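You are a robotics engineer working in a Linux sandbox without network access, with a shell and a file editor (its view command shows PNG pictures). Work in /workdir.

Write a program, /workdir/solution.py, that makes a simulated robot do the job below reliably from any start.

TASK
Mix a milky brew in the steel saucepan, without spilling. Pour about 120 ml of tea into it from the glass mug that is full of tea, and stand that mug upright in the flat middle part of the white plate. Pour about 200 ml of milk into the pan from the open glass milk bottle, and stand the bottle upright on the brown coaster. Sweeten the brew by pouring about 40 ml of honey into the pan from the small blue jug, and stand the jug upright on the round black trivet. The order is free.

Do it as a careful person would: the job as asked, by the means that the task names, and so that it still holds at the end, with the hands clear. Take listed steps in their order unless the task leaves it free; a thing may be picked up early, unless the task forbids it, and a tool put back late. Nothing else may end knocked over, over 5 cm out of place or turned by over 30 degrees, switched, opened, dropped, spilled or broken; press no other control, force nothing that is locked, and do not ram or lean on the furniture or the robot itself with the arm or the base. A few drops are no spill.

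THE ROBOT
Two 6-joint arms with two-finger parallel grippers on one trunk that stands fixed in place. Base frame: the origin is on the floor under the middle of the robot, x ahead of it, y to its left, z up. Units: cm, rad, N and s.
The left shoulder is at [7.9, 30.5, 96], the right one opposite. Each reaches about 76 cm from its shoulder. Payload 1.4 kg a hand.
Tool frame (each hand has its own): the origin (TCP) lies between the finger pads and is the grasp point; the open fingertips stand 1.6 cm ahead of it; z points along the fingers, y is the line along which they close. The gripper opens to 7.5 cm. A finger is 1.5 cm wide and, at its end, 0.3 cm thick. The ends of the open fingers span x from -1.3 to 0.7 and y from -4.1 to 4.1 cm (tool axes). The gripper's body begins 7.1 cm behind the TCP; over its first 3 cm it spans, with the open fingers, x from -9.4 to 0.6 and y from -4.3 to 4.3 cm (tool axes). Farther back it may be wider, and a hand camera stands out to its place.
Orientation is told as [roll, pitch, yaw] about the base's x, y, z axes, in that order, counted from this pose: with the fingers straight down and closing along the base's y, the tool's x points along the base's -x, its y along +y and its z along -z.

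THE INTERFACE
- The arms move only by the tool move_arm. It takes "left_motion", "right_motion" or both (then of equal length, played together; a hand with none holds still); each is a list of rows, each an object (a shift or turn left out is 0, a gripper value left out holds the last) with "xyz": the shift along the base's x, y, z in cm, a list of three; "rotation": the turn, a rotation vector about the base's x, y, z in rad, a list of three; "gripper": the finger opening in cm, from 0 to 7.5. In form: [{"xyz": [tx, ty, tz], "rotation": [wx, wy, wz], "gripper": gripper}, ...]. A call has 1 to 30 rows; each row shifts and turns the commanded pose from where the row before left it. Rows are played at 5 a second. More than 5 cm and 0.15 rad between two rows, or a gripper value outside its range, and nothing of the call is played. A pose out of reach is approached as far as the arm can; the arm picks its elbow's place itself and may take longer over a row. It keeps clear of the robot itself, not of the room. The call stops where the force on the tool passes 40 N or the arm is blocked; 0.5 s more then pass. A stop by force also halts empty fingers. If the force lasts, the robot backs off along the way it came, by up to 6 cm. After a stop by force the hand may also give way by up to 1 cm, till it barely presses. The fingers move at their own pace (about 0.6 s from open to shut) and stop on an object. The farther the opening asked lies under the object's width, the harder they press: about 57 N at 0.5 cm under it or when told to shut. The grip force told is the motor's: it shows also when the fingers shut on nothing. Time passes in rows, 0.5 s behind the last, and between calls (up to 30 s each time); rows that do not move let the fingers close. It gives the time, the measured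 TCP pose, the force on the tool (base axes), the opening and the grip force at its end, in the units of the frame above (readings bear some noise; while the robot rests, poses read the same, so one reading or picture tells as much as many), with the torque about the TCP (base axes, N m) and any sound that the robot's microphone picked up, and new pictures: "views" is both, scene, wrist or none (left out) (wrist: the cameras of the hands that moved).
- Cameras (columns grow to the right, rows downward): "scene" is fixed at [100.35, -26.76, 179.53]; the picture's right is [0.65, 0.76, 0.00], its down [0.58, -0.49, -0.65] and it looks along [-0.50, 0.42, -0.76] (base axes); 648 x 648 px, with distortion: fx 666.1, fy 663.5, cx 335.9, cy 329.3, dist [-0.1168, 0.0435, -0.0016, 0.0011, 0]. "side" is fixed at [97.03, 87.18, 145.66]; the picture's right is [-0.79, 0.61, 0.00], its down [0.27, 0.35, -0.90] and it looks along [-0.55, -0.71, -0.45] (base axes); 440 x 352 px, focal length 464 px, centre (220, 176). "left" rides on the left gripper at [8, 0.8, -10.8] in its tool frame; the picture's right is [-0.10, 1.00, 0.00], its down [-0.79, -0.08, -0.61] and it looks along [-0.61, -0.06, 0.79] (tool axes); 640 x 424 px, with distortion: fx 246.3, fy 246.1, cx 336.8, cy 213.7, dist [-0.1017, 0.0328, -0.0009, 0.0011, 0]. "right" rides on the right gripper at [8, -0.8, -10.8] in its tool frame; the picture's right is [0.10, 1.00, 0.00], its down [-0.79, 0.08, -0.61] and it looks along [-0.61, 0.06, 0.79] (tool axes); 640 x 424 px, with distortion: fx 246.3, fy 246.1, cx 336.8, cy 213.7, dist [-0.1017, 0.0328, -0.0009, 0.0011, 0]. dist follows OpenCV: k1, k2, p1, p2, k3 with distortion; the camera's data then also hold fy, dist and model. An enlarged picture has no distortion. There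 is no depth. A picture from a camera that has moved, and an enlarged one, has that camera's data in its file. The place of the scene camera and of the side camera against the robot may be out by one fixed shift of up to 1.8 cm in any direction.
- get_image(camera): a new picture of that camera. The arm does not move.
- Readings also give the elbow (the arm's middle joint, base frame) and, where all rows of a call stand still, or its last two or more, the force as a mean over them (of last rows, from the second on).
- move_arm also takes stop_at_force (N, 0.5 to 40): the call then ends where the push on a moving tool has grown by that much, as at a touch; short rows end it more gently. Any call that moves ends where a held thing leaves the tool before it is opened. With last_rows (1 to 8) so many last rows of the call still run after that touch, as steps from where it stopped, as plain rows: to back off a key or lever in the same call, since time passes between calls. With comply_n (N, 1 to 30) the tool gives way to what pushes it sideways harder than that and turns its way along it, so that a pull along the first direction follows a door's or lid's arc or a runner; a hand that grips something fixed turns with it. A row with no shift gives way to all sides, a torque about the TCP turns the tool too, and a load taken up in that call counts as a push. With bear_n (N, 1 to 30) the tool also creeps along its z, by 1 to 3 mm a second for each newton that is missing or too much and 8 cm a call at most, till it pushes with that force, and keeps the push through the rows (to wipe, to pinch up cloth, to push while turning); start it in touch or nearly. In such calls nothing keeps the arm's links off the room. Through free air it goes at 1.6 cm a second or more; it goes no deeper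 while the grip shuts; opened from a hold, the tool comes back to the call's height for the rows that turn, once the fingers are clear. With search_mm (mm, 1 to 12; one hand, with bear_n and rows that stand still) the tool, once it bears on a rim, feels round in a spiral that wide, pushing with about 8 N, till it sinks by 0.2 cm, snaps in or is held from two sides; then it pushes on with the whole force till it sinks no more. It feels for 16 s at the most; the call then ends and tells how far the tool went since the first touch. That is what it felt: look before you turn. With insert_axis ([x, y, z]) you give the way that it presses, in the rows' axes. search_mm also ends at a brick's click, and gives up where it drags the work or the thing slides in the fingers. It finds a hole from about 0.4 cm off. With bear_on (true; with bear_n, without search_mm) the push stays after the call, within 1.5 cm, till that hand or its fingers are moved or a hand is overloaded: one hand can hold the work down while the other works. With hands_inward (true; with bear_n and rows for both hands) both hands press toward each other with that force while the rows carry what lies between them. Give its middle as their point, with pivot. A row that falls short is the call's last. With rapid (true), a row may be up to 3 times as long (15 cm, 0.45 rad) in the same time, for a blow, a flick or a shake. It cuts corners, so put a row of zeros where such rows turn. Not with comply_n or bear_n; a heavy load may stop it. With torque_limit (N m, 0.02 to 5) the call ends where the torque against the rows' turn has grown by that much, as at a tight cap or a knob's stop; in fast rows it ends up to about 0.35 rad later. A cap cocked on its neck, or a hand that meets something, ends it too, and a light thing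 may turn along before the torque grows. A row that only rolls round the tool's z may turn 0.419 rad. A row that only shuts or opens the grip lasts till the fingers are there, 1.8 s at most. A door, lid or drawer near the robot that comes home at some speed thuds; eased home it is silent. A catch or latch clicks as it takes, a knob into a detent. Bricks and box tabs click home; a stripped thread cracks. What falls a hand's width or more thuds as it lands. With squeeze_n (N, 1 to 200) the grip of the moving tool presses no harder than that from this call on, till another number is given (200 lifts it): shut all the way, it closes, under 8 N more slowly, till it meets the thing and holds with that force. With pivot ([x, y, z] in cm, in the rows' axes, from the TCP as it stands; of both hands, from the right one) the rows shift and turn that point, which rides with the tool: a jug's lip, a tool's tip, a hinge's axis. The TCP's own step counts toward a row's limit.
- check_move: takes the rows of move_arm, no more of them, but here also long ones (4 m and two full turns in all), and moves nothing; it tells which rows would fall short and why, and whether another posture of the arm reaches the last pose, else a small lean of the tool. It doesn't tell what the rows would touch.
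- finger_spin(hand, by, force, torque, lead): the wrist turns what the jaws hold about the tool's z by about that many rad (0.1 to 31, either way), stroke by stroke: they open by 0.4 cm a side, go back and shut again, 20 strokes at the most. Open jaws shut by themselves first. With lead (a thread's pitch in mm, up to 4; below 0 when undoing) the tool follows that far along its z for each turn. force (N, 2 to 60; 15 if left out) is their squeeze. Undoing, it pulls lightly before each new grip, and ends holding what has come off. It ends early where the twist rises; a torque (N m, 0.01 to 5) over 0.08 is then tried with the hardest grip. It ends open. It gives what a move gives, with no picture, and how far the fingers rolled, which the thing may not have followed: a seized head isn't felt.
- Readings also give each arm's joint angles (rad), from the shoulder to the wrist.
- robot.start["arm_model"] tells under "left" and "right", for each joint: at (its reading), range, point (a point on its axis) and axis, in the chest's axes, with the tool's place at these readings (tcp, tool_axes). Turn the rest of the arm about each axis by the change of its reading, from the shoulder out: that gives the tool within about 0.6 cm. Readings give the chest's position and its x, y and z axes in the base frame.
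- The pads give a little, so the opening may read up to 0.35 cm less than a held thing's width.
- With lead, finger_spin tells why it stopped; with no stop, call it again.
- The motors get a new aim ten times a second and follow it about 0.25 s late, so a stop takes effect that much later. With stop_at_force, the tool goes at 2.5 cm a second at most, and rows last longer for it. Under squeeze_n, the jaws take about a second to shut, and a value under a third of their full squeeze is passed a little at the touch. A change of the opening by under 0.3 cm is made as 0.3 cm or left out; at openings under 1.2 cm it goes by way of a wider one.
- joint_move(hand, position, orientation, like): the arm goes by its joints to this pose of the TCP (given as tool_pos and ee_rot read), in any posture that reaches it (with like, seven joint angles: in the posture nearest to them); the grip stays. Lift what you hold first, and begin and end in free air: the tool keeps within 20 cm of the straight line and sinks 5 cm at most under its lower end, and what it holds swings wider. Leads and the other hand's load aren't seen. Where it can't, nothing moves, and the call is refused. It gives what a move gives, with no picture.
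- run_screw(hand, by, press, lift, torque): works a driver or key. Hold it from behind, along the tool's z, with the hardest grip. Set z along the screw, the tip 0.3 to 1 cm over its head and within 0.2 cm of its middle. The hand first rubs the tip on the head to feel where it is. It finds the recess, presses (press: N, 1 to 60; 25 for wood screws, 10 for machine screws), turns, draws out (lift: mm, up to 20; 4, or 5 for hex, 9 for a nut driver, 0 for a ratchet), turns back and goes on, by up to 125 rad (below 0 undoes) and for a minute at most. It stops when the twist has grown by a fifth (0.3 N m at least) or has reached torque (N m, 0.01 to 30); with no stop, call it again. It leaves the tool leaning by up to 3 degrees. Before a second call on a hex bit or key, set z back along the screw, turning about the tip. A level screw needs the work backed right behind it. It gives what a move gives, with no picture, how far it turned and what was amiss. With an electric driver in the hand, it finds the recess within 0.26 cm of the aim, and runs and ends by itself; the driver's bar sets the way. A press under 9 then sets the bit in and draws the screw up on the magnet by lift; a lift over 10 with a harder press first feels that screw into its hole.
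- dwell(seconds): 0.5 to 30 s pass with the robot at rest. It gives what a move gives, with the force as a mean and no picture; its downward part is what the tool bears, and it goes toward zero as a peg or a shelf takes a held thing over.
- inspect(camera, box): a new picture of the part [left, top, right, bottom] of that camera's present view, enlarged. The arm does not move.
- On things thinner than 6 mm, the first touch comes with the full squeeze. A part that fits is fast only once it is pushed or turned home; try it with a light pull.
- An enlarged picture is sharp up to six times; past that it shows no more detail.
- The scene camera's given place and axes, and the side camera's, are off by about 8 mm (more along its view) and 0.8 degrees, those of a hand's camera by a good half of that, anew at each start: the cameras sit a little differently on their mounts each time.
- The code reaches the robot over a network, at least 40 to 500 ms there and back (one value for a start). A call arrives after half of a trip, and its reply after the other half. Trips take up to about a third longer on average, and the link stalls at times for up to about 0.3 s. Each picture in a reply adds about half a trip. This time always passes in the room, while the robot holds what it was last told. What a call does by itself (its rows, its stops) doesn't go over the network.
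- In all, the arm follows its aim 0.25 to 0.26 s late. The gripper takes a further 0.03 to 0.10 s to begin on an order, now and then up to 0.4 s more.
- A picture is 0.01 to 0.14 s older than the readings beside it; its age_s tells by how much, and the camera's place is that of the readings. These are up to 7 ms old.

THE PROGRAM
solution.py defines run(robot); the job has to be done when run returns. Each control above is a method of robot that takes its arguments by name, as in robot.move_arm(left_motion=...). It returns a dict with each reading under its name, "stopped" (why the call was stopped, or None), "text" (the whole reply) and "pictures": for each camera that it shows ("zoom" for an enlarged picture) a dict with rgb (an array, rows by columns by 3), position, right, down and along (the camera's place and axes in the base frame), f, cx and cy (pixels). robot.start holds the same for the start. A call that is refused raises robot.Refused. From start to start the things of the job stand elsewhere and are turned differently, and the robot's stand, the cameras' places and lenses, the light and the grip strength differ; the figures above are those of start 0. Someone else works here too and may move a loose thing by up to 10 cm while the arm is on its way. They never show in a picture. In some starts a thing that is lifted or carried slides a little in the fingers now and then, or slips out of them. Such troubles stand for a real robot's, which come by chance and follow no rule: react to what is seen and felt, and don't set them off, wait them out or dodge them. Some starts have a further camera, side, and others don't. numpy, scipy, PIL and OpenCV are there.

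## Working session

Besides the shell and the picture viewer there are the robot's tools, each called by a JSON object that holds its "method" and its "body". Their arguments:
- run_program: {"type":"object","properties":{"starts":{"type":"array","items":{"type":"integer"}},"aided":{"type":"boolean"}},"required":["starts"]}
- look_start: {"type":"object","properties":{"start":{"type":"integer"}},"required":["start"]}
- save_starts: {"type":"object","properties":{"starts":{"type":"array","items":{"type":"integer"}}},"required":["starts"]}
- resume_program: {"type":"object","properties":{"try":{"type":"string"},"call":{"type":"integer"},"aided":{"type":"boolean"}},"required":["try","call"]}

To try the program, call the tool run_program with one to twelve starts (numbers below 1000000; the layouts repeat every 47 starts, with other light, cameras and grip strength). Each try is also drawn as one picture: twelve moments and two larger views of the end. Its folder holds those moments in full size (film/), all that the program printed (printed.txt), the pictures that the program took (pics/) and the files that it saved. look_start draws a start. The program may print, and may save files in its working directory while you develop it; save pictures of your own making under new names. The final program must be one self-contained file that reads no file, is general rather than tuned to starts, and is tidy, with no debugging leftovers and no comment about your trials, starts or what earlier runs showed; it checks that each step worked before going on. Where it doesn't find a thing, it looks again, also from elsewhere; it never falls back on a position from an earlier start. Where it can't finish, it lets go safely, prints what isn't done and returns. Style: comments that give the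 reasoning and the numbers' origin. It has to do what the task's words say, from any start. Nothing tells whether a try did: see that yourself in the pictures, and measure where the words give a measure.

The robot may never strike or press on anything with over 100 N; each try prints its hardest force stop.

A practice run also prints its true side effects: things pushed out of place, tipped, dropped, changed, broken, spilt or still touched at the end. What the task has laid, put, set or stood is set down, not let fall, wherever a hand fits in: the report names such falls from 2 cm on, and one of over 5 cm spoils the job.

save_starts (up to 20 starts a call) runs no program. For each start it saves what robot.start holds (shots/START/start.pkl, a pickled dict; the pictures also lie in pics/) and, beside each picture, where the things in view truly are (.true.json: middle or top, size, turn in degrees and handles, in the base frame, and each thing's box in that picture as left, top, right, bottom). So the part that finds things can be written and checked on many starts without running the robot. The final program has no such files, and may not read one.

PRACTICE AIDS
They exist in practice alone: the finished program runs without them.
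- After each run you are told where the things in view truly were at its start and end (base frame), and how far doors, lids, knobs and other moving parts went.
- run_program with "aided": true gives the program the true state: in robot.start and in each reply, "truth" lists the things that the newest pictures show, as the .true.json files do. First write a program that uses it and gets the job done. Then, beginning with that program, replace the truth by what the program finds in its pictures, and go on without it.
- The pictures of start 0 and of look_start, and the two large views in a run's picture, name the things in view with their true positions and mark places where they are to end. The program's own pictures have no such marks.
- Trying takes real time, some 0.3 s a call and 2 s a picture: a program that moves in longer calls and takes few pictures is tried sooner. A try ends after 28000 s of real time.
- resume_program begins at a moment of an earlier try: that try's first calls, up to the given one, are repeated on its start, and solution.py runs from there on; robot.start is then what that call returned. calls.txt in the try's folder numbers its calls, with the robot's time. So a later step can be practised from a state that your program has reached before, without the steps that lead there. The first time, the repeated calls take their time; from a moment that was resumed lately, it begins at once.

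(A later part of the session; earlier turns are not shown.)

View /workdir/viz/m.png

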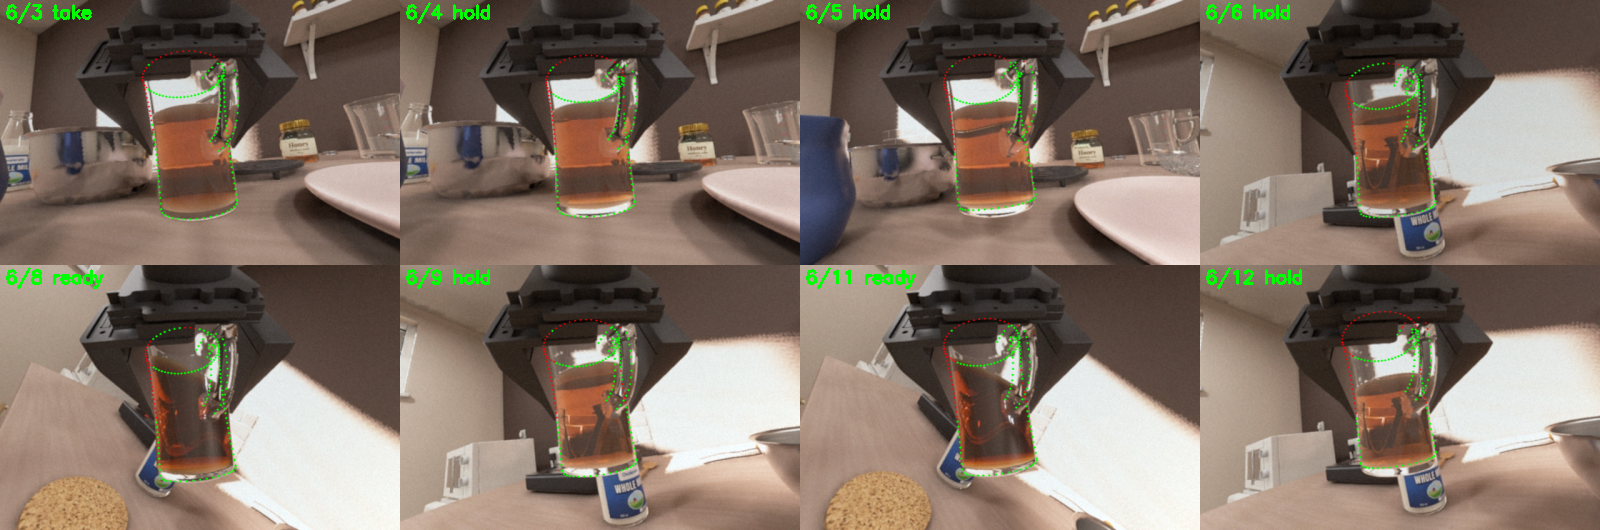

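```bash
cd /workdir; wc -l src/*.py; cat src/a_head.py src/b_arm.py
```

```text
   98 src/a_head.py
  146 src/b_arm.py
  223 src/c_shapes.py
  324 src/d_vision.py
  283 src/e_plan.py
  154 src/f_robot.py
   86 src/g_cook.py
 1314 total
"""Pours tea, milk and honey into the saucepan and stands each vessel on its mat."""

import itertools
from typing import NamedTuple

import cv2
import numpy as np
from scipy.integrate import cumulative_trapezoid
from scipy.interpolate import PchipInterpolator
from scipy.ndimage import distance_transform_edt
from scipy.optimize import least_squares
from scipy.spatial.transform import Rotation, Slerp

DEG = np.pi / 180
UP = np.array([0.0, 0.0, 1.0])
COUNTER = 90.0  # height of the worktop, cm


class Trouble(Exception):
    """A step did not work out."""


# ---------------------------------------------------------------- geometry

def unit(v):
    return v / (np.linalg.norm(v, axis=-1, keepdims=True) + 1e-12)


def turn(axis, angle=1.0):
    """Rotation matrices about `axis` by `angle` times its length (both may be arrays)."""
    vec = np.asarray(axis, float) * np.asarray(angle, float)[..., None]
    return Rotation.from_rotvec(vec.reshape(-1, 3)).as_matrix().reshape(vec.shape + (3,))


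def turn_vector(R):
    return Rotation.from_matrix(R).as_rotvec()


def heading(azimuth):
    a = np.asarray(azimuth, float)
    return np.stack([np.cos(a), np.sin(a), 0 * a], -1)


def azimuth_of(v):
    return np.arctan2(v[..., 1], v[..., 0])


def wrap(angle):
    return (angle + np.pi) % (2 * np.pi) - np.pi


def spline(points, count):
    """`count` evenly spaced points on a smooth curve through the given ones."""
    points = np.array(points, float)
    run = np.r_[0, np.cumsum(np.linalg.norm(np.diff(points, axis=0), axis=1))]
    return PchipInterpolator(run, points)(np.linspace(0, run[-1], count))


class Pose(NamedTuple):
    """Position and axes of a frame; either may hold a stack of them."""
    p: np.ndarray
    R: np.ndarray

    def __matmul__(self, other):
        return Pose(self.p + (self.R @ other.p[..., None])[..., 0], self.R @ other.R)

    def inverse(self):
        back = np.swapaxes(self.R, -1, -2)
        return Pose(-(back @ self.p[..., None])[..., 0], back)

    def carry(self, points):
        """Points (n, 3) of this frame in the outer one."""
        return self.p[..., None, :] + points @ np.swapaxes(self.R, -1, -2)

    def shifted(self, by):
        return Pose(self.p + by, self.R)

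    def full(self):
        """The same with both members spread to one stack shape."""
        shape = np.broadcast_shapes(self.p.shape[:-1], self.R.shape[:-2])
        return Pose(np.broadcast_to(self.p, shape + (3,)), np.broadcast_to(self.R, shape + (3, 3)))

    def at(self, index):
        p, R = self.full()
        return Pose(p[index], R[index])


def upright(position, yaw=0.0):
    return Pose(np.asarray(position, float), turn(UP, yaw))


def chain(*paths):
    """Poses and stacks of poses joined into one stack."""
    paths = [path.full() for path in paths]
    return Pose(np.vstack([path.p.reshape(-1, 3) for path in paths]),
                np.vstack([path.R.reshape(-1, 3, 3) for path in paths]))


# ---------------------------------------------------------------- the arm's build
# Lengths and limits are those of robot.start["arm_model"] with its joints turned to zero.

SIDE = {"left": 1.0, "right": -1.0}
UPPER_ARM, FOREARM, FOREARM_BEND, WRIST_LINK = 26.4, 25.22, 0.240, 7.4
WRIST = np.array([-4.4, 0.0, -16.63])  # where the last two joint axes cross, tool frame
LIMITS = np.array([[-2.5, -1.536, 0.035, -1.536, -1.536, -2.059],
                   [2.5, 2.059, 3.054, 1.536, 1.536, 2.059]])
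STIFFNESS = np.array([8000, 8000, 8000, 1000, 1000, 1000])  # N cm per rad, measured under load
OPEN = 7.5
PARKED = 75 * DEG  # an idle arm swings this far outward, where it hides nothing


def shoulder(hand):
    """The point of the first joint's axis at shoulder height."""
    return np.array([6.0, 30.0 * SIDE[hand], 96.0])


def tool_axes(azimuth, pitch):
    """Fingers toward `azimuth`, `pitch` below the level, closing level, camera underneath."""
    return turn(UP, azimuth) @ turn([0, 1, 0], np.pi / 2 + pitch)


def joint_angles(hand, tool):
    """Inverse kinematics; out of reach, the arm is stretched toward the pose."""
    p, R = tool.full()
    wrist = p + R @ WRIST - shoulder(hand)
    swing = azimuth_of(wrist)
    M = turn(UP, -swing) @ R
    pitch = np.arctan2(M[..., 0, 2], M[..., 2, 2]) % (2 * np.pi)
    x = np.hypot(wrist[..., 0], wrist[..., 1]) - 2 - WRIST_LINK * np.sin(pitch)
    z = wrist[..., 2] - WRIST_LINK * np.cos(pitch)
    bend = np.arccos(np.clip((x * x + z * z - UPPER_ARM ** 2 - FOREARM ** 2) / (2 * UPPER_ARM * FOREARM), -1, 1))
    lift = np.arctan2(x, z) - np.arctan2(FOREARM * np.sin(bend), UPPER_ARM + FOREARM * np.cos(bend))
    elbow = bend + FOREARM_BEND
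    return np.stack([swing, lift, elbow, pitch - lift - elbow, np.arcsin(np.clip(-M[..., 1, 2], -1, 1)),
                     np.arctan2(M[..., 1, 0], M[..., 1, 1])], -1)


def joint_places(hand, angles):
    """The elbow, the first joint of the wrist, and the point where its last two axes cross."""
    slants = np.cumsum(angles[..., 1:4], -1) - [0, FOREARM_BEND, 0]
    outward = heading(angles[..., :1])
    links = outward * np.sin(slants)[..., None] + UP * np.cos(slants)[..., None]
    return shoulder(hand) + 2 * outward + np.cumsum(links * [[UPPER_ARM], [FOREARM], [WRIST_LINK]], -2)


def tool_pose(hand, angles):
    """Forward kinematics."""
    R = turn(UP, angles[..., 0]) @ turn([0, 1, 0], angles[..., 1:4].sum(-1))
    R = R @ turn([1, 0, 0], angles[..., 4]) @ turn(UP, angles[..., 5])
    return Pose(joint_places(hand, angles)[..., 2, :] - R @ WRIST, R)


def sag(hand, tool, centre):
    """By how much each joint gives under 1 N that hangs at `centre` (tool frame)."""
    tool, angles = tool.full(), joint_angles(hand, tool)
    elbow, wrist, cross = np.moveaxis(joint_places(hand, angles), -2, 0)
    across, first = heading(angles[..., 0] + np.pi / 2), shoulder(hand) + 2 * heading(angles[..., 0])
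    axes = np.stack([0 * across + UP, across, across, across, np.cross(across, unit(cross - wrist)), tool.R[..., 2]], -2)
    levers = (tool.p + tool.R @ centre)[..., None, :] - np.stack([first, first, elbow, wrist, cross, cross], -2)
    return -np.cross(axes, levers)[..., 2] / STIFFNESS


def posture(hand, tool):
    """The room left to the arm's limits (cm; below zero the pose is out of reach), and the
    centres of balls that cover the arm from the wrist to the shoulder."""
    angles = joint_angles(hand, tool)
    elbow, wrist, cross = np.moveaxis(joint_places(hand, angles), -2, 0)
    missed = np.linalg.norm(tool.p + tool.R @ WRIST - cross, axis=-1)
    stretch = np.linalg.norm(wrist - shoulder(hand) - 2 * heading(angles[..., 0]), axis=-1) + missed
    # A joint's room counts as the way that a point 22 cm from its axis could still go. With the
    # wrist under 9 cm from the first axis, that joint would have to whip round.
    room = np.minimum.reduce([22 * np.minimum(angles - LIMITS[0], LIMITS[1] - angles).min(-1),
                              1.5 * (UPPER_ARM + FOREARM - stretch),
                              np.linalg.norm((cross - shoulder(hand))[..., :2], axis=-1) - 9])
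    yaw_motor = cross + 6 * np.cross(unit(cross - wrist), heading(angles[..., 0] + np.pi / 2))
    balls = [yaw_motor] + [wrist + (elbow - wrist) * t for t in np.linspace(0, 1, 6)]
    balls += [elbow + (shoulder(hand) - elbow) * t for t in (0.25, 0.5, 0.75)]
    return room, np.stack(balls, -2)


ARM_BALL = 3.8  # radius of those balls


def hand_balls(hand, opening):
    """Balls (x, y, z, radius; tool frame) that cover the hand, measured in pictures of it.
    The fingers are triangular plates that thicken from 0.3 cm at the tip to 2.3 cm."""
    balls = []
    for z, top, thick in [(1.2, -0.7, 0.4), (0, -1.8, 0.5), (-1.2, -2.7, 0.7), (-2.4, -3.5, 1.1),
                          (-3.8, -4.9, 1.6), (-5.8, -8.5, 2.3)]:
        r = thick / 2
        for x in np.linspace(0.7 - r, top + r, int((0.7 - top) / (1 + r)) + 2):
            balls += [(x, side * (opening / 2 + r), z, r) for side in (-1, 1)]
    balls += [(x, y, -8.1, 1.0) for x in np.linspace(-0.4, -8.4, 5) for y in np.linspace(-3.3, 3.3, 5)]
    balls += [(-4.4, 0, z, 3.0) for z in (-11.5, -14.5, -17.5, -20.5)]
    balls += [(x, 0.09 * x * SIDE[hand], -11.9, 0.7) for x in (0, 1.6, 3.2, 4.8, 6.4)]  # camera stalk
    balls += [(8.65, 0.8 * SIDE[hand], -11.6, 1.5)]  # camera
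    return np.array(balls)


def sweep(hand, start, end, count=12):
    """Tool poses from `start` to `end` on an arc about the shoulder. Two poses that hold a
    vessel upright differ by a turn about the vertical, so it stays upright between them."""
    t = np.linspace(0, 1, count)
    polar, axes = [], []
    for pose in (start, end):
        wrist = pose.p + pose.R @ WRIST - shoulder(hand)
        polar.append(np.array([azimuth_of(wrist), np.hypot(*wrist[:2]), wrist[2]]))
        axes.append(turn(UP, -polar[-1][0]) @ pose.R)
    swing, radius, height = (polar[0] + (polar[1] - polar[0]) * t[:, None]).T
    R = turn(UP, swing) @ turn(turn_vector(axes[1] @ axes[0].T), t) @ axes[0]
    return Pose(shoulder(hand) + heading(swing) * radius[:, None] + UP * height[:, None] - R @ WRIST, R)


def line(start, end, count=6):
    """Tool poses on the straight line from `start` to `end`."""
    t = np.linspace(0, 1, count)
    return Pose(start.p + (end.p - start.p) * t[:, None], turn(turn_vector(end.R @ start.R.T), t) @ start.R)


def placed(balls, pose):
    """Balls (x, y, z, radius) of a frame in the outer one."""
    centres = pose.carry(balls[:, :3])
    return np.concatenate([centres, np.broadcast_to(balls[:, 3:], centres.shape[:-1] + (1,))], -1)


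def arm_screens(hand, tool, opening):
    """Balls that hide what the arm hides, grown a little to close the gaps between them."""
    links = posture(hand, tool)[1]
    links = np.concatenate([links, np.full(links.shape[:-1] + (1,), ARM_BALL + 1)], -1)
    return np.concatenate([links, placed(hand_balls(hand, opening) + [0, 0, 0, 0.45], tool)], -2)


def hanging(hand, swing):
    """The arm folded behind the worktop's edge with its fingers down, swung outward by `swing`."""
    swing *= SIDE[hand]
    return Pose(shoulder(hand) + 20 * heading(swing) + 4 * UP, tool_axes(swing, 90 * DEG))


def lookout(hand):
    """High over the worktop's edge, from where the hand's camera overlooks all within reach."""
    swing = -8 * DEG * SIDE[hand]
    return Pose(shoulder(hand) + 24 * heading(swing) + 18 * UP, tool_axes(swing, 52 * DEG))
```

```bash
cd /workdir; cat src/c_shapes.py
```

```text
# ---------------------------------------------------------------- the things' shapes

def circle(z, radius, count):
    return heading((np.arange(count) + 0.5) * 2 * np.pi / count) * radius + z * UP


def in_mm(length):
    return np.clip(10 * length + 0.5, 0, 399).astype(int)


class Shape:
    """A body of revolution about z, with its origin under its foot and its handle toward x.

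    wall:   (z, radius) up the outside.
    rings:  edges that run round it, as (z, radius, roundness, part). The edge is the outline of a
            torus with that minor radius: its outer one, or its inner one if the value is negative.
            `part` tells whether "all" of it shows or only the "near" or "far" half.
    handle: (radius, z) along the handle's middle; `girth` is its half thickness and half width.
    spout:  how far the rim is drawn out opposite the handle, and over what angle.
    inside: (z, radius) up the cavity.
    patch:  (z, radius) of circles that lie in its plainly coloured part.
    colour: that part's usual colour and how much it varies, as View.colour tells it.
    """

    def __init__(self, wall, rings, patch, colour, glass=False, flat=False,
                 handle=None, girth=None, spout=None, inside=None):
        self.wall, self.rings, self.glass, self.flat = spline(wall, 40), rings, glass, flat
        self.patch, self.colour = np.vstack([circle(z, r, 7) for z, r in patch]), np.array(colour)
        self.handle = None if handle is None else spline(handle, 20)
        self.girth, self.spout = girth, spout
        self.inside = None if inside is None else spline(inside, 60)
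        self.height = max([self.wall[-1, 0]] + [z + abs(round_) for z, _, round_, _ in rings])
        self.width = self.wall[:, 1].max()
        self.centre = 0.36 * self.height * UP  # of gravity, about half full
        self.balls = self._surface_balls()
        self._to_body, self._to_handle = self._distance_tables()

    def radius(self, z):
        return np.interp(z, *self.wall.T)

    def _distance_tables(self):
        """Signed distance to the body, and distance to the handle's middle, over (radius, z) in mm."""
        r, z = np.mgrid[:400, :400] / 10
        solid, off_handle = (r <= self.radius(z)) & (z <= self.height), np.ones(r.shape, bool)
        if self.handle is not None:
            off_handle[tuple((10 * spline(self.handle, 200)).round().astype(int).T)] = False
        return (distance_transform_edt(~solid) - distance_transform_edt(solid)) / 10, distance_transform_edt(off_handle) / 10

    def handle_gap(self, points):
        """Distance of points (in the shape's frame) from the handle."""
        if self.handle is None:
            return np.full(points.shape[:-1], np.inf)
        (thick, wide), (x, y, z) = self.girth, np.moveaxis(points, -1, 0)
        aside = np.maximum(np.abs(y) - (wide - thick), 0)
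        return np.sqrt(self._to_handle[in_mm(x), in_mm(z)] ** 2 + np.minimum(x, 0) ** 2 + aside ** 2) - thick

    def body_gap(self, points):
        return self._to_body[in_mm(np.hypot(points[..., 0], points[..., 1])), in_mm(points[..., 2])]

    def _surface_balls(self):
        """Points of the surface, about 2 cm apart, in the form of hand_balls."""
        heights = np.linspace(0, self.height, int(self.height / 2) + 2)
        points = np.vstack([circle(z, self.radius(z), int(3 * self.radius(z))) for z in heights])
        balls = np.c_[points, np.zeros(len(points))]
        if self.handle is not None:
            balls = np.vstack([balls, [(r, 0, z, self.girth[1]) for r, z in self.handle[1::2]]])
        return balls

    def outline(self, eye, body=True, handle=True):
        """Points and tangents of the edges seen from `eye`, all in the shape's frame."""
        parts = []
        if body:
            parts += ([] if self.flat else self._sides(eye)) + [self._ring(eye, *ring) for ring in self.rings]
        if handle and self.handle is not None:
            middle = np.insert(self.handle, 1, 0, axis=1)
            along = unit(np.gradient(middle, axis=0))
            across = unit(np.cross(along, middle - eye))
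            half = np.hypot(self.girth[0] * np.hypot(across[:, 0], across[:, 2]), self.girth[1] * across[:, 1])
            parts += [(middle + side * half[:, None] * across, along) for side in (-1, 1)]
        points, tangents = (np.vstack(column) for column in zip(*parts))
        seen = np.ones(len(points), bool)
        if not self.flat:
            rays = points[:, None] + unit(eye - points)[:, None] * np.arange(0.5, 20, 0.5)[:, None]
            hidden = ((self.body_gap(rays) < -0.25) & (rays[..., 2] > 0)).any(1)
            from_above = (points[:, 2] > self.height - 0.6) & (eye[2] > self.height)
            seen = ~hidden | from_above | (self.glass & (points[:, 2] > self.height - 2.5))
        self.last_groups = np.concatenate([np.full(len(a), i) for i, (a, b) in enumerate(parts)])[seen]  # DEV
        return points[seen], unit(tangents[seen])

    def _sides(self, eye):
        """The two lines along which sight grazes the wall."""
        # As many points as keep them about as far apart in the picture as those of the rings.
        length = np.ptp(self.wall[:, 0]) * np.hypot(*eye[:2]) / np.linalg.norm(eye - self.height / 2 * UP)
        z = np.linspace(*self.wall[[0, -1], 0], int(9 * length / self.width) + 2)
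        r, slope = self.radius(z), (self.radius(z + 0.1) - self.radius(z - 0.1)) / 0.2
        cosine = (r + slope * (eye[2] - z)) / np.hypot(*eye[:2])
        z, r, slope, cosine = (column[np.abs(cosine) < 0.97] for column in (z, r, slope, cosine))
        parts = []
        for side in (-1, 1):
            out = heading(azimuth_of(eye) + side * np.arccos(cosine))
            points = out * r[:, None] + z[:, None] * UP
            plain = (z < self.height - 2.3) | (out[:, 0] > -0.6) | (self.spout is None)
            parts.append((points[plain], np.cross(out - slope[:, None] * UP, points - eye)[plain]))
        return parts

    def _ring(self, eye, z, r, roundness, part):
        points = circle(z, r, int(56 * r / self.width))
        if self.spout and z > self.height / 2:
            points[:, :2] *= 1 + self.spout_bulge(azimuth_of(points))[:, None] / r
        along = np.roll(points, -1, 0) - np.roll(points, 1, 0)
        across = unit(np.cross(along, eye - points)) * np.sign(eye[2] - z)
        near = points[:, :2] @ eye[:2] > r * r
        shown = {"all": near | True, "near": near, "far": ~near}[part]
        return (points + roundness * across)[shown], along[shown]

    def volume(self, level):
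        """What the cavity holds up to that level, ml."""
        z, r = self.inside.T
        return np.interp(level, z, cumulative_trapezoid(np.pi * r ** 2, z, initial=0))

    def retained(self, tilts):
        """What stays in it at those tilts: in each slice, the part of the circle that lies below
        the highest point that the liquid has to pass on its way out."""
        (z, r), tilts = self.inside.T, np.asarray(tilts)[..., None]
        floor = z * np.cos(tilts) - r * np.sin(tilts)
        weir = np.maximum.accumulate(floor[..., ::-1], -1)[..., ::-1]
        edge = np.clip((z * np.cos(tilts) - weir) / (r * np.sin(tilts)), -1, 1)
        return np.trapezoid(r ** 2 * (np.arccos(edge) - edge * np.sqrt(1 - edge ** 2)), z)

    def lip(self, azimuth):
        """The point of the rim that way."""
        z, r = self.inside[-1]
        return heading(azimuth) * (r + self.spout_bulge(azimuth)) + z * UP

    def spout_bulge(self, azimuth):
        out, angle = self.spout or (0, 1)
        return out * np.exp(-(wrap(azimuth - np.pi) / angle) ** 2)


SHAPES = {
    "mug": Shape(
        wall=[(0.3, 3.2), (3, 3.18), (5, 3.22), (8, 3.42), (10, 3.68), (11.9, 4.0)],
        rings=[(11.95, 3.86, 0.14, "all"), (0.3, 2.9, 0.3, "near")], glass=True,
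        patch=[(2, 1.8), (4, 1.8), (6, 1.8)], colour=[(-0.65, 0.07, -0.02), (0.25, 0.14, 0.05)],
        handle=[(3.9, 9.4), (5.4, 9.45), (6.0, 9.0), (5.8, 7.3), (4.95, 5.5), (3.5, 4.7)], girth=(0.4, 0.6),
        inside=[(0.6, 2.9), (3, 2.92), (5, 2.96), (8, 3.16), (10, 3.42), (12.1, 3.75)]),
    "bottle": Shape(
        wall=[(0.8, 3.6), (8, 3.6), (10.1, 3.38), (13.2, 2.62), (16.3, 1.88), (18.6, 1.85)],
        rings=[(18.6, 1.65, 0.2, "all"), (17.1, 1.9, 0.12, "near"), (7.9, 3.6, 0.0, "near"), (0.7, 2.9, 0.7, "near")],
        glass=True,
        patch=[(9.0, 1.2), (9.7, 2.0)], colour=[(0.42, -0.15, 0.04), (0.2, 0.09, 0.04)],
        inside=[(0.6, 3.0), (1.2, 3.35), (8, 3.35), (10.1, 3.13), (13.2, 2.37), (16.3, 1.6), (18.8, 1.5)]),
    "jug": Shape(
        wall=[(0.4, 2.8), (1.5, 3.3), (3.4, 3.75), (5.5, 3.42), (7.75, 2.98), (9.7, 3.08)],
        rings=[(9.8, 2.92, 0.17, "all"), (0.4, 2.35, 0.4, "near")], spout=(0.85, 0.42),
        patch=[(1.5, 2.2), (3, 2.8), (5, 2.2)], colour=[(-0.55, -0.62, -0.08), (0.45, 0.17, 0.06)],
        handle=[(3.3, 8.25), (4.6, 8.7), (6.2, 8.1), (7.08, 6.4), (6.5, 4.5), (5.2, 3.1), (4, 2.6)], girth=(0.43, 0.62),
        inside=[(0.5, 2.5), (1.5, 2.97), (3.4, 3.42), (5.5, 3.1), (7.75, 2.66), (10, 2.78)]),
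    "pan": Shape(
        wall=[(1.0, 8.2), (2, 8.5), (4, 8.65), (8.2, 8.8)], rings=[(8.6, 9.33, 0.07, "all"), (8.3, 9.0, -0.3, "all")],
        patch=[(8, 4), (8, 7)], colour=[(-0.25, -0.16, 0.02), (0.5, 0.09, 0.04)],
        handle=[(9.3, 7.5), (13.3, 8.7), (16, 9.6), (20, 10.6), (27, 11.5)], girth=(0.85, 1.2)),
    "plate": Shape(
        wall=[(0, 6), (1.7, 10)], rings=[(1.75, 9.85, 0.15, "all")], flat=True,
        patch=[(1.2, 6), (1.5, 8.5)], colour=[(0.29, -0.08, -0.01), (0.14, 0.07, 0.04)]),
    "coaster": Shape(
        wall=[(0, 5), (0.6, 5)], rings=[(0.5, 4.9, 0.1, "far"), (0.1, 4.9, 0.1, "near")], flat=True,
        patch=[(0.6, 2.5), (0.6, 4)], colour=[(-0.06, 0.33, 0.07), (0.25, 0.09, 0.04)]),
    "trivet": Shape(
        wall=[(0, 8.5), (1.8, 8.5)], rings=[(1.4, 8.1, 0.4, "all")], flat=True,
        patch=[(1.7, 5), (1.7, 6.5), (1.7, 7.7)], colour=[(-0.42, -0.12, -0.01), (0.22, 0.08, 0.04)]),
}


class Grip(NamedTuple):
    """A way to grip a vessel across its axis."""
    height: float
    short: float    # how far the grasp point stays short of the axis
    pitches: tuple  # of the fingers below the level, degrees
    handles: tuple  # angles from the fingers' direction round to the vessel's handle, degrees
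    ways: tuple     # (back, up) from where the open hand may come, and to where it may leave
    pours: tuple = ()  # angles from the fingers' direction round to the lip; empty if it can't pour
    width: float = 6.5  # of what lies between the pads


class Job(NamedTuple):
    liquid: str
    millilitres: float
    mat: str
    seat: float      # height at which the vessel stands on its mat
    leeway: float    # how far from the mat's middle it may be put
    empty: float     # the vessel's own weight, N
    density: float   # N per ml
    usual: float     # about how much it holds at first, ml
    steepest: float  # the largest tilt that the pour may need, degrees
    throw: float     # how far the stream may have arced beyond the lip when it passes the pan's rim
    grips: tuple

    def weight(self, volume=None):
        return self.empty + self.density * (self.usual if volume is None else volume)


# Mug and bottle pour to the side of the fingers: the wrist rolls, which costs no reach, and the
# weight bears on the pads instead of twisting between them.
SIDEWAYS = (90, -90, 72, -72, 58, -58)
JOBS = {
    # The jug's handle is in the way of such a grip. It is taken from above with its spout toward the
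    # hand's camera, which then looks into it, and pours by raising the fingers. So steep a hand
    # doesn't reach far, so the jug is taken anew by a flat grip on its neck for the trivet.
    "jug": Job("honey", 40, "trivet", 1.8, 4.5, 2.2, 0.0139, 100, 82, 0.5, (
        Grip(8.9, 0.6, (80, 74), (0, 12, -12), ((1.0, 5.5), (7.0, 2.0)), (180,), 6.1),
        Grip(8.5, 0.0, (70, 55), (0, 30, -30, 180, 150, -150), ((2.5, 6.0),)),
        Grip(8.4, 0.5, (10, 18, 26), (0, 25, -25, 180, 160, -160), ((9.0, 3.0), (7.0, 6.0), (3.0, 7.0))))),
    # The mug's rim is wider than the hand opens, so the hand passes under it, with the handle between
    # the fingers or away from them. It stops short of the axis, or the handle would meet the palm.
    "mug": Job("tea", 120, "plate", 0.8, 0.0, 2.2, 0.0098, 205, 80, 2.5, (
        Grip(6.0, 0.5, (26, 30), (180, 170, -170, 160, -160, 0, 20, -20, 40, -40), ((8.5, 2.0), (7.5, 0.5)), SIDEWAYS),)),
    # The bottle is gripped on its shoulder, as its body is within 0.3 cm of the hand's opening.
    "bottle": Job("milk", 200, "coaster", 0.6, 0.0, 3.8, 0.0101, 355, 94, 2.5, (
        Grip(10.8, 0.3, (22, 26, 30), tuple(range(-170, 181, 10)), ((9.0, 3.0), (7.5, 1.0)), SIDEWAYS),)),
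}
```

```bash
cd /workdir; cat src/d_vision.py
```

```text
# ---------------------------------------------------------------- pictures

class View:
    """A picture with its camera. `mend` corrects the camera's given pose."""

    def __init__(self, picture, mend=None):
        axes = np.array([picture["right"], picture["down"], picture["along"]], float).T
        self.camera = Pose(np.array(picture["position"], float), axes)
        if mend is not None:
            self.camera = mend @ self.camera
        self.eye = self.camera.p
        self.rgb = picture["rgb"]
        self.focal = np.array([picture["f"], picture.get("fy", picture["f"])])
        self.centre = np.array([picture["cx"], picture["cy"]]) - 0.5
        self.dist = picture.get("dist")
        self.size = np.array(self.rgb.shape[1::-1])
        self.screens = np.zeros((0, 4))  # balls (x, y, z, radius) that may hide things
        self.white = np.zeros(3)         # the tone that colours are counted from
        self._tones, self._edges = {}, {}

    def box_round(self, points):
        """The box, of the picture's own proportions and inside it, that holds the points."""
        pixels = self.project(points)
        low, high = np.maximum(pixels.min(0), 0), np.minimum(pixels.max(0), self.size)
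        half = self.size * np.clip(((high - low) / self.size).max(), 1 / 6, 1) / 2  # sharp up to six times
        middle = np.clip((low + high) / 2, half, self.size - half)
        return [int(v) for v in np.r_[middle - half, middle + half]]

    def project(self, points):
        d = (points - self.eye) @ self.camera.R
        xy = d[..., :2] / np.maximum(d[..., 2:], 1e-3)
        if self.dist is not None:
            k1, k2, p1, p2 = self.dist[:4]
            x, y = xy[..., 0], xy[..., 1]
            r2 = np.minimum(x * x + y * y, 4)
            gain = 1 + k1 * r2 + k2 * r2 * r2
            xy = np.stack([x * gain + 2 * p1 * x * y + p2 * (r2 + 2 * x * x),
                           y * gain + p1 * (r2 + 2 * y * y) + 2 * p2 * x * y], -1)
        return xy * self.focal + self.centre

    def scale(self, point):
        """Pixels to the cm at that point."""
        return self.focal[0] / max((point - self.eye) @ self.camera.R[:, 2], 1)

    def frames(self, pixels):
        return ((pixels > 2) & (pixels < self.size - 3)).all(-1)

    def sees(self, points):
        return self.frames(self.project(points)) & (sight_gap(self.eye, points, self.screens) > 0)

    def tone(self, blur):
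        """The smoothed picture in log units, where shade and colour cast are mere offsets."""
        blur = round(blur * 4) / 4
        if blur not in self._tones:
            self._tones[blur] = cv2.GaussianBlur(np.log(self.rgb.astype(np.float32) + 15), (0, 0), blur)
        return self._tones[blur]

    def colour(self, points, blur=1.0):
        """Brightness, redness (against blue) and greenness at the points, counted from `white`."""
        tone = sample(self.tone(blur), self.project(points)) - self.white
        return tone @ np.array([[1 / 3, 1, -0.5], [1 / 3, 0, 1], [1 / 3, -1, -0.5]])

    def edges(self, blur):
        """Per pixel (cos, sin) of twice the edge normal's angle, times the edge's distinctness.
        Summed along an outline, edges that follow it add up and clutter cancels."""
        blur = round(blur * 2) / 2
        if blur not in self._edges:
            fine = max(0.75, blur / 2)
            gy, gx = (fine * slope for slope in np.gradient(self.tone(fine), axis=(0, 1)))
            xx, yy, xy = (gx * gx).sum(-1), (gy * gy).sum(-1), (gx * gy).sum(-1)
            field = np.dstack([xx - yy, 2 * xy]) / (xx + yy + FAINT ** 2)[..., None]
            self._edges[blur] = cv2.GaussianBlur(field, (0, 0), max(0.5, 0.7 * blur))
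        return self._edges[blur]

    def normals(self, points, tangents):
        """The pixels of an outline, and its normals there."""
        pixels = self.project(points)
        along = unit(self.project(points + 0.02 * tangents) - pixels)
        return pixels, along[..., ::-1] * [1, -1]

    def edge_profile(self, pixels, normals, offsets, blur):
        """How distinct (0 to 1) an edge is at each offset along each normal."""
        step = offsets[1] - offsets[0]
        across = np.r_[offsets[0] - step, offsets, offsets[-1] + step][:, None] * normals[:, None, None]
        along = np.array([-2, 0, 2])[:, None, None] * blur * (normals[:, ::-1] * [-1, 1])[:, None, None]
        grid = pixels[:, None, None] + along + across
        tone = sample(self.tone(blur), grid).mean(1)
        slope = np.linalg.norm(tone[:, 2:] - tone[:, :-2], axis=-1) / (2 * step) * blur
        return slope ** 2 / (slope ** 2 + FAINT ** 2) * self.frames(grid[:, 1, 1:-1])


FAINT = 0.045  # slope of the tone (per blur width) that counts as half an edge; grain stays below it


def sample(image, pixels):
    flat = pixels.reshape(-1, 2).astype(np.float32)
    padded = np.resize(flat, (len(flat) // 1024 + 1, 1024, 2))
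    values = cv2.remap(image, padded, None, cv2.INTER_LINEAR, borderMode=cv2.BORDER_REPLICATE)
    return values.reshape(-1, image.shape[2])[:len(flat)].reshape(pixels.shape[:-1] + image.shape[2:])


def sight_gap(eye, points, balls):
    """By how much the lines of sight to the points miss the balls (..., n, 4)."""
    rays, to_balls = points - eye, balls[..., :3] - eye
    length = np.linalg.norm(rays, axis=-1, keepdims=True)
    along = (rays / length) @ np.swapaxes(to_balls, -1, -2)
    nearest = np.clip(along, 0, length)
    miss = np.sqrt(np.maximum((to_balls ** 2).sum(-1)[..., None, :] - 2 * along * nearest + nearest ** 2, 0))
    return (miss - balls[..., None, :, 3]).min(-1, initial=99.0)


def seen_outline(view, shape, pose, **parts):
    """The shape's outline as the view would show it, in the base frame."""
    points, tangents = shape.outline((view.eye - pose.p) @ pose.R, **parts)
    return pose.carry(points), tangents @ pose.R.T


def match(view, points, tangents, shifts, slack):
    """How well the outline follows edges at each shift, allowing it to be `slack` cm off."""
    _, normals = view.normals(points, tangents)
    double = np.c_[normals[:, 0] ** 2 - normals[:, 1] ** 2, 2 * normals[:, 0] * normals[:, 1]]
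    pixels = view.project(points + shifts[:, None])
    field = sample(view.edges(np.clip(slack * view.scale(points.mean(0)), 1, 10)), pixels)
    return ((field * double).sum(-1) * view.frames(pixels)).mean(-1)


def fit(view, shape, pose, spread, reach):
    """Draws the shape's outline onto the picture's edges, from at most `reach` cm off.
    `spread` is how far the pose may be wrong (three shifts, three turns).
    Gives the pose and the share of its visible outline that lies on edges."""
    middle = np.array([0, 0, shape.height / 2])
    stiffness, moved = 1 / (np.array(spread, float) + 1e-5) ** 2, np.zeros(6)
    scale = view.scale(pose.carry(middle)[0])
    for width in np.geomspace(reach * scale / 2, min(reach * scale / 2, max(0.05 * scale, 1.25)), 7):
        points, tangents = seen_outline(view, shape, pose)
        seen = view.sees(points)
        if seen.sum() < max(10, 0.2 * len(seen)):
            return pose, 0.0
        points, centre = points[seen], pose.carry(middle)[0]
        pixels, normals = view.normals(points, tangents[seen])
        slopes = np.stack([((view.project(points + 0.01 * e) - pixels) * normals).sum(1) / 0.01 for e in np.eye(3)], -1)
        slopes = np.hstack([slopes, np.cross(points - centre, slopes)])
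        blur = float(np.clip(width / 3, 0.75, 3))
        offsets = np.arange(-3 * width, 3 * width + 1e-6, max(0.6 * blur, width / 8))
        profile, step = view.edge_profile(pixels, normals, offsets, blur), np.zeros(6)
        # Each point is drawn to the mean of the edges near it, the harder the more distinct they are.
        for narrowing in np.linspace(1, 0.58, 8):
            window = np.exp(-0.5 * ((offsets - (slopes @ step)[:, None]) / (width * narrowing)) ** 2)
            mass = (profile * window).sum(1)
            aims = (profile * window) @ offsets / (mass + 1e-9)
            weights = mass / (mass + 0.15 * window.sum(1) + 1e-9) / (2 * width ** 2)
            step = np.linalg.solve(slopes.T @ (weights[:, None] * slopes) + np.diag(stiffness),
                                   slopes.T @ (weights * aims) - stiffness * moved)
        moved += step
        R = turn(step[3:]) @ pose.R
        pose = Pose(centre + step[:3] - R @ middle, R)
    return pose, float(np.mean([np.interp(at, offsets, row) for at, row in zip(slopes @ step, profile)]))


def grid(xs, ys, zs):
    return np.stack(np.meshgrid(xs, ys, zs, indexing="ij"), -1).reshape(-1, 3).astype(float)


def span(half, step):
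    count = int(round(half / step))
    return step * np.arange(-count, count + 1)


def peaks(shifts, scores, count, apart):
    """Indices of the best scores, no two of them closer than `apart`."""
    scores, found = scores.copy(), []
    while len(found) < count and np.isfinite(scores.max()):
        found.append(scores.argmax())
        scores[np.linalg.norm(shifts - shifts[found[-1]], axis=1) < apart] = -np.inf
    return found


def likeness(view, shape, points):
    """How well (0 to 1) the colour at each point suits the shape."""
    usual, spread = shape.colour
    off = (((view.colour(points, 1.5) - usual) / spread) ** 2).sum(-1)
    return view.frames(view.project(points)) / (1 + (off / 4) ** 2)


def judge(view, shape, pose):
    """How sure it is that the thing is there: outline (up to 1) and colour (up to 0.4)."""
    points, tangents = seen_outline(view, shape, pose, handle=not shape.glass)
    patch = pose.carry(shape.patch)
    seen, plain = view.sees(points), view.sees(patch)
    if seen.mean() < 0.25:
        return 0.0
    edges = match(view, points[seen], tangents[seen], np.zeros((1, 3)), 0.06)[0]
    return float(edges + 0.4 * (likeness(view, shape, patch[plain]).mean() if plain.any() else 0.5))


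def shown(view, shape, pose):
    """The share of the thing's outline that nothing hides."""
    return view.sees(seen_outline(view, shape, pose)[0]).mean()


def handle_scores(view, shape, pose, turns):
    """How well the handle lies on edges with the thing turned by each of `turns` about its axis."""
    scores = np.zeros(len(turns))
    core = np.array([(0, 0, z, shape.radius(z)) for z in np.arange(2, shape.height - 1)])
    for i, angle in enumerate(turns):
        turned = pose @ upright(np.zeros(3), angle)
        points, tangents = seen_outline(view, shape, turned, body=False)
        seen = view.sees(points)
        if shape.glass:  # before the glass itself, its streaks would pass for a handle
            seen &= sight_gap(view.eye, view.eye + 2 * (points - view.eye), placed(core, pose)) > 0.1
        if seen.any():
            scores[i] = match(view, points[seen], tangents[seen], np.zeros((1, 3)), 0.15)[0] * seen.sum() / 40
        if not shape.glass:
            scores[i] += 0.4 * likeness(view, shape, turned.carry(np.insert(shape.handle[5:15], 1, 0, axis=1))).mean()
    return scores


def all_round(shape):
    """Turns about the axis that move the handle's end by 0.3 cm each."""
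    return np.arange(0, 2 * np.pi, 0.3 / shape.handle[:, 0].max())


def face_handle(view, shape, pose):
    """The pose turned about its axis so that its handle lies on edges."""
    if shape.handle is None:
        return pose
    turns = all_round(shape)
    return pose @ upright(np.zeros(3), turns[handle_scores(view, shape, pose, turns).argmax()])


def candidates(view, shape, tiles, shifts, slack, count, others=None):
    """The likeliest poses of the thing, best first. Each of the poses `tiles` is tried at all
    `shifts`, which must be small enough to leave the outline much the same.
    Places that one of the things `others` takes up are left out."""
    places, scores, axes = [], [], []
    for tile in tiles:
        patch = tile.carry(shape.patch)
        # Some of the patch may be hidden, so its better half counts.
        colours = np.sort(likeness(view, shape, patch + shifts[:, None]))[:, len(patch) // 2:].mean(-1)
        likely = colours >= 0.4 * colours.max() + 1e-3
        for name, pose in (others or {}).items():
            likely &= np.linalg.norm((tile.p + shifts - pose.p)[:, :2], axis=1) > SHAPES[name].width + shape.width - 3
        if likely.any():
            points, tangents = seen_outline(view, shape, tile, handle=False)
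            seen = view.sees(points) | (len(tiles) > 1)
            if seen.any():
                scores.append(match(view, points[seen], tangents[seen], shifts[likely], slack) + 0.3 * colours[likely])
                places.append(tile.p + shifts[likely])
                axes += [tile.R] * likely.sum()
    if not places:
        return []
    places, scores = np.vstack(places), np.concatenate(scores)
    return [Pose(places[i], axes[i]) for i in peaks(places, scores, count, 4 * slack)]


def locate(view, shape, guess, across, tilt=0.07, others=None, roam=0.0, turned=False):
    """Finds the thing near a guess that is up to `across` cm and about `tilt` rad off. It may also
    have been moved `roam` cm over the worktop, or `turned`. Gives its pose and judge's verdict."""
    sight = middle_of(shape, guess) - view.eye
    distance, along = np.linalg.norm(sight), unit(sight)
    side = unit(np.cross(along, view.camera.R[:, 1]))
    across = max(across, 3.0 * (roam > 0))
    step = max(0.15, across / 10)
    shifts = grid(span(across, step), span(across, step), span(min(across, 0.1 * distance), 0.05 * distance))
    shifts = shifts @ np.array([side, np.cross(along, side), along])
    tiles = [guess.shifted(by) for by in grid(span(roam, 5), span(roam, 5), [0]) if np.hypot(*by[:2]) < roam + 3]
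    best = guess, 0.0
    for pose in candidates(view, shape, tiles, shifts, 0.8 * step, 3 + 2 * (roam > 0), others):
        pose = face_handle(view, shape, pose) if turned else pose
        pose, _ = fit(view, shape, pose, [min(across, 1.0)] * 3 + [tilt, tilt, 0.15], 0.15 + 1.2 * step + 3 * tilt)
        best = max(best, (pose, judge(view, shape, pose)), key=lambda pair: pair[1])
    return best


def middle_of(shape, pose):
    return pose.p + pose.R[..., 2] * shape.height / 2


def stood(view, shape, pose, height):
    """The seen pose made upright and slid along the line of sight to the height it stands at."""
    sight = middle_of(shape, pose) - view.eye
    middle = view.eye + sight * (height + shape.height / 2 - view.eye[2]) / sight[2]
    return upright(np.r_[middle[:2], height], azimuth_of(pose.R[:, 0]))


def resect(view, seen, things):
    """Where a hand's camera truly is among the things, from the directions in which it saw them.
    Gives the turn that mends its axes, and the shift from its given place to that among the things."""
    bearings = unit(np.array([middle_of(SHAPES[name], pose) - view.eye for name, pose in seen.items()]))
    places = np.array([middle_of(SHAPES[name], things[name]) - view.eye for name in seen])

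    def misfit(x):  # in units of what each may be off: bearings 0.4 deg, the hand 4 deg, the map 3 cm, height 0.5 cm
        off = (bearings @ turn(x[:3]).T - unit(places - x[3:])) / 0.007
        return np.r_[off.ravel(), x[:3] / 0.07, x[3:] / [3.0, 3.0, 0.5]]

    x = least_squares(misfit, np.zeros(6), loss="cauchy", f_scale=1.5, x_scale=[0.02] * 3 + [1] * 3).x
    return turn(x[:3]), x[3:]


def worktop_tone(view):
    """The median tone of the worktop, which is mostly bare."""
    points = grid(np.arange(42, 80, 2.0), np.arange(-40, 50, 2.0), [COUNTER])
    return np.median(sample(view.tone(1), view.project(points[view.sees(points)])), 0)


class Fingers:
    """The outline of the open fingers as their hand's camera sees it (tool frame)."""
    height = 0.0
    LOWER_EDGE = spline([(0.7, 3.98, 1.22), (0.7, 4.19, -0.08), (0.7, 4.55, -1.78), (0.7, 5.31, -3.58), (0.7, 6.0, -5.28)], 22)
    UPPER_EDGE = spline([(-0.68, 3.75, 1.22), (-1.83, 3.75, -0.08), (-2.79, 3.75, -1.38), (-3.57, 3.75, -2.58)], 14)

    def outline(self, eye):
        edges = [edge * [1, side, 1] for edge in (self.LOWER_EDGE, self.UPPER_EDGE) for side in (-1, 1)]
        return np.vstack(edges), unit(np.vstack([np.gradient(edge, axis=0) for edge in edges]))


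def mount_error(view, tool):
    """The correction (tool frame) that makes the hand's camera see the fingers where they are."""
    shifts = grid(*[span(1.5, 0.1)] * 3)
    scores = match(view, *seen_outline(view, Fingers(), tool), shifts, 0.08) - 0.02 * (shifts ** 2).sum(1)
    seen, share = fit(view, Fingers(), tool.shifted(shifts[scores.argmax()]), [0.4] * 3 + [0.005] * 3, 0.15)
    return seen.inverse() @ tool, share
```

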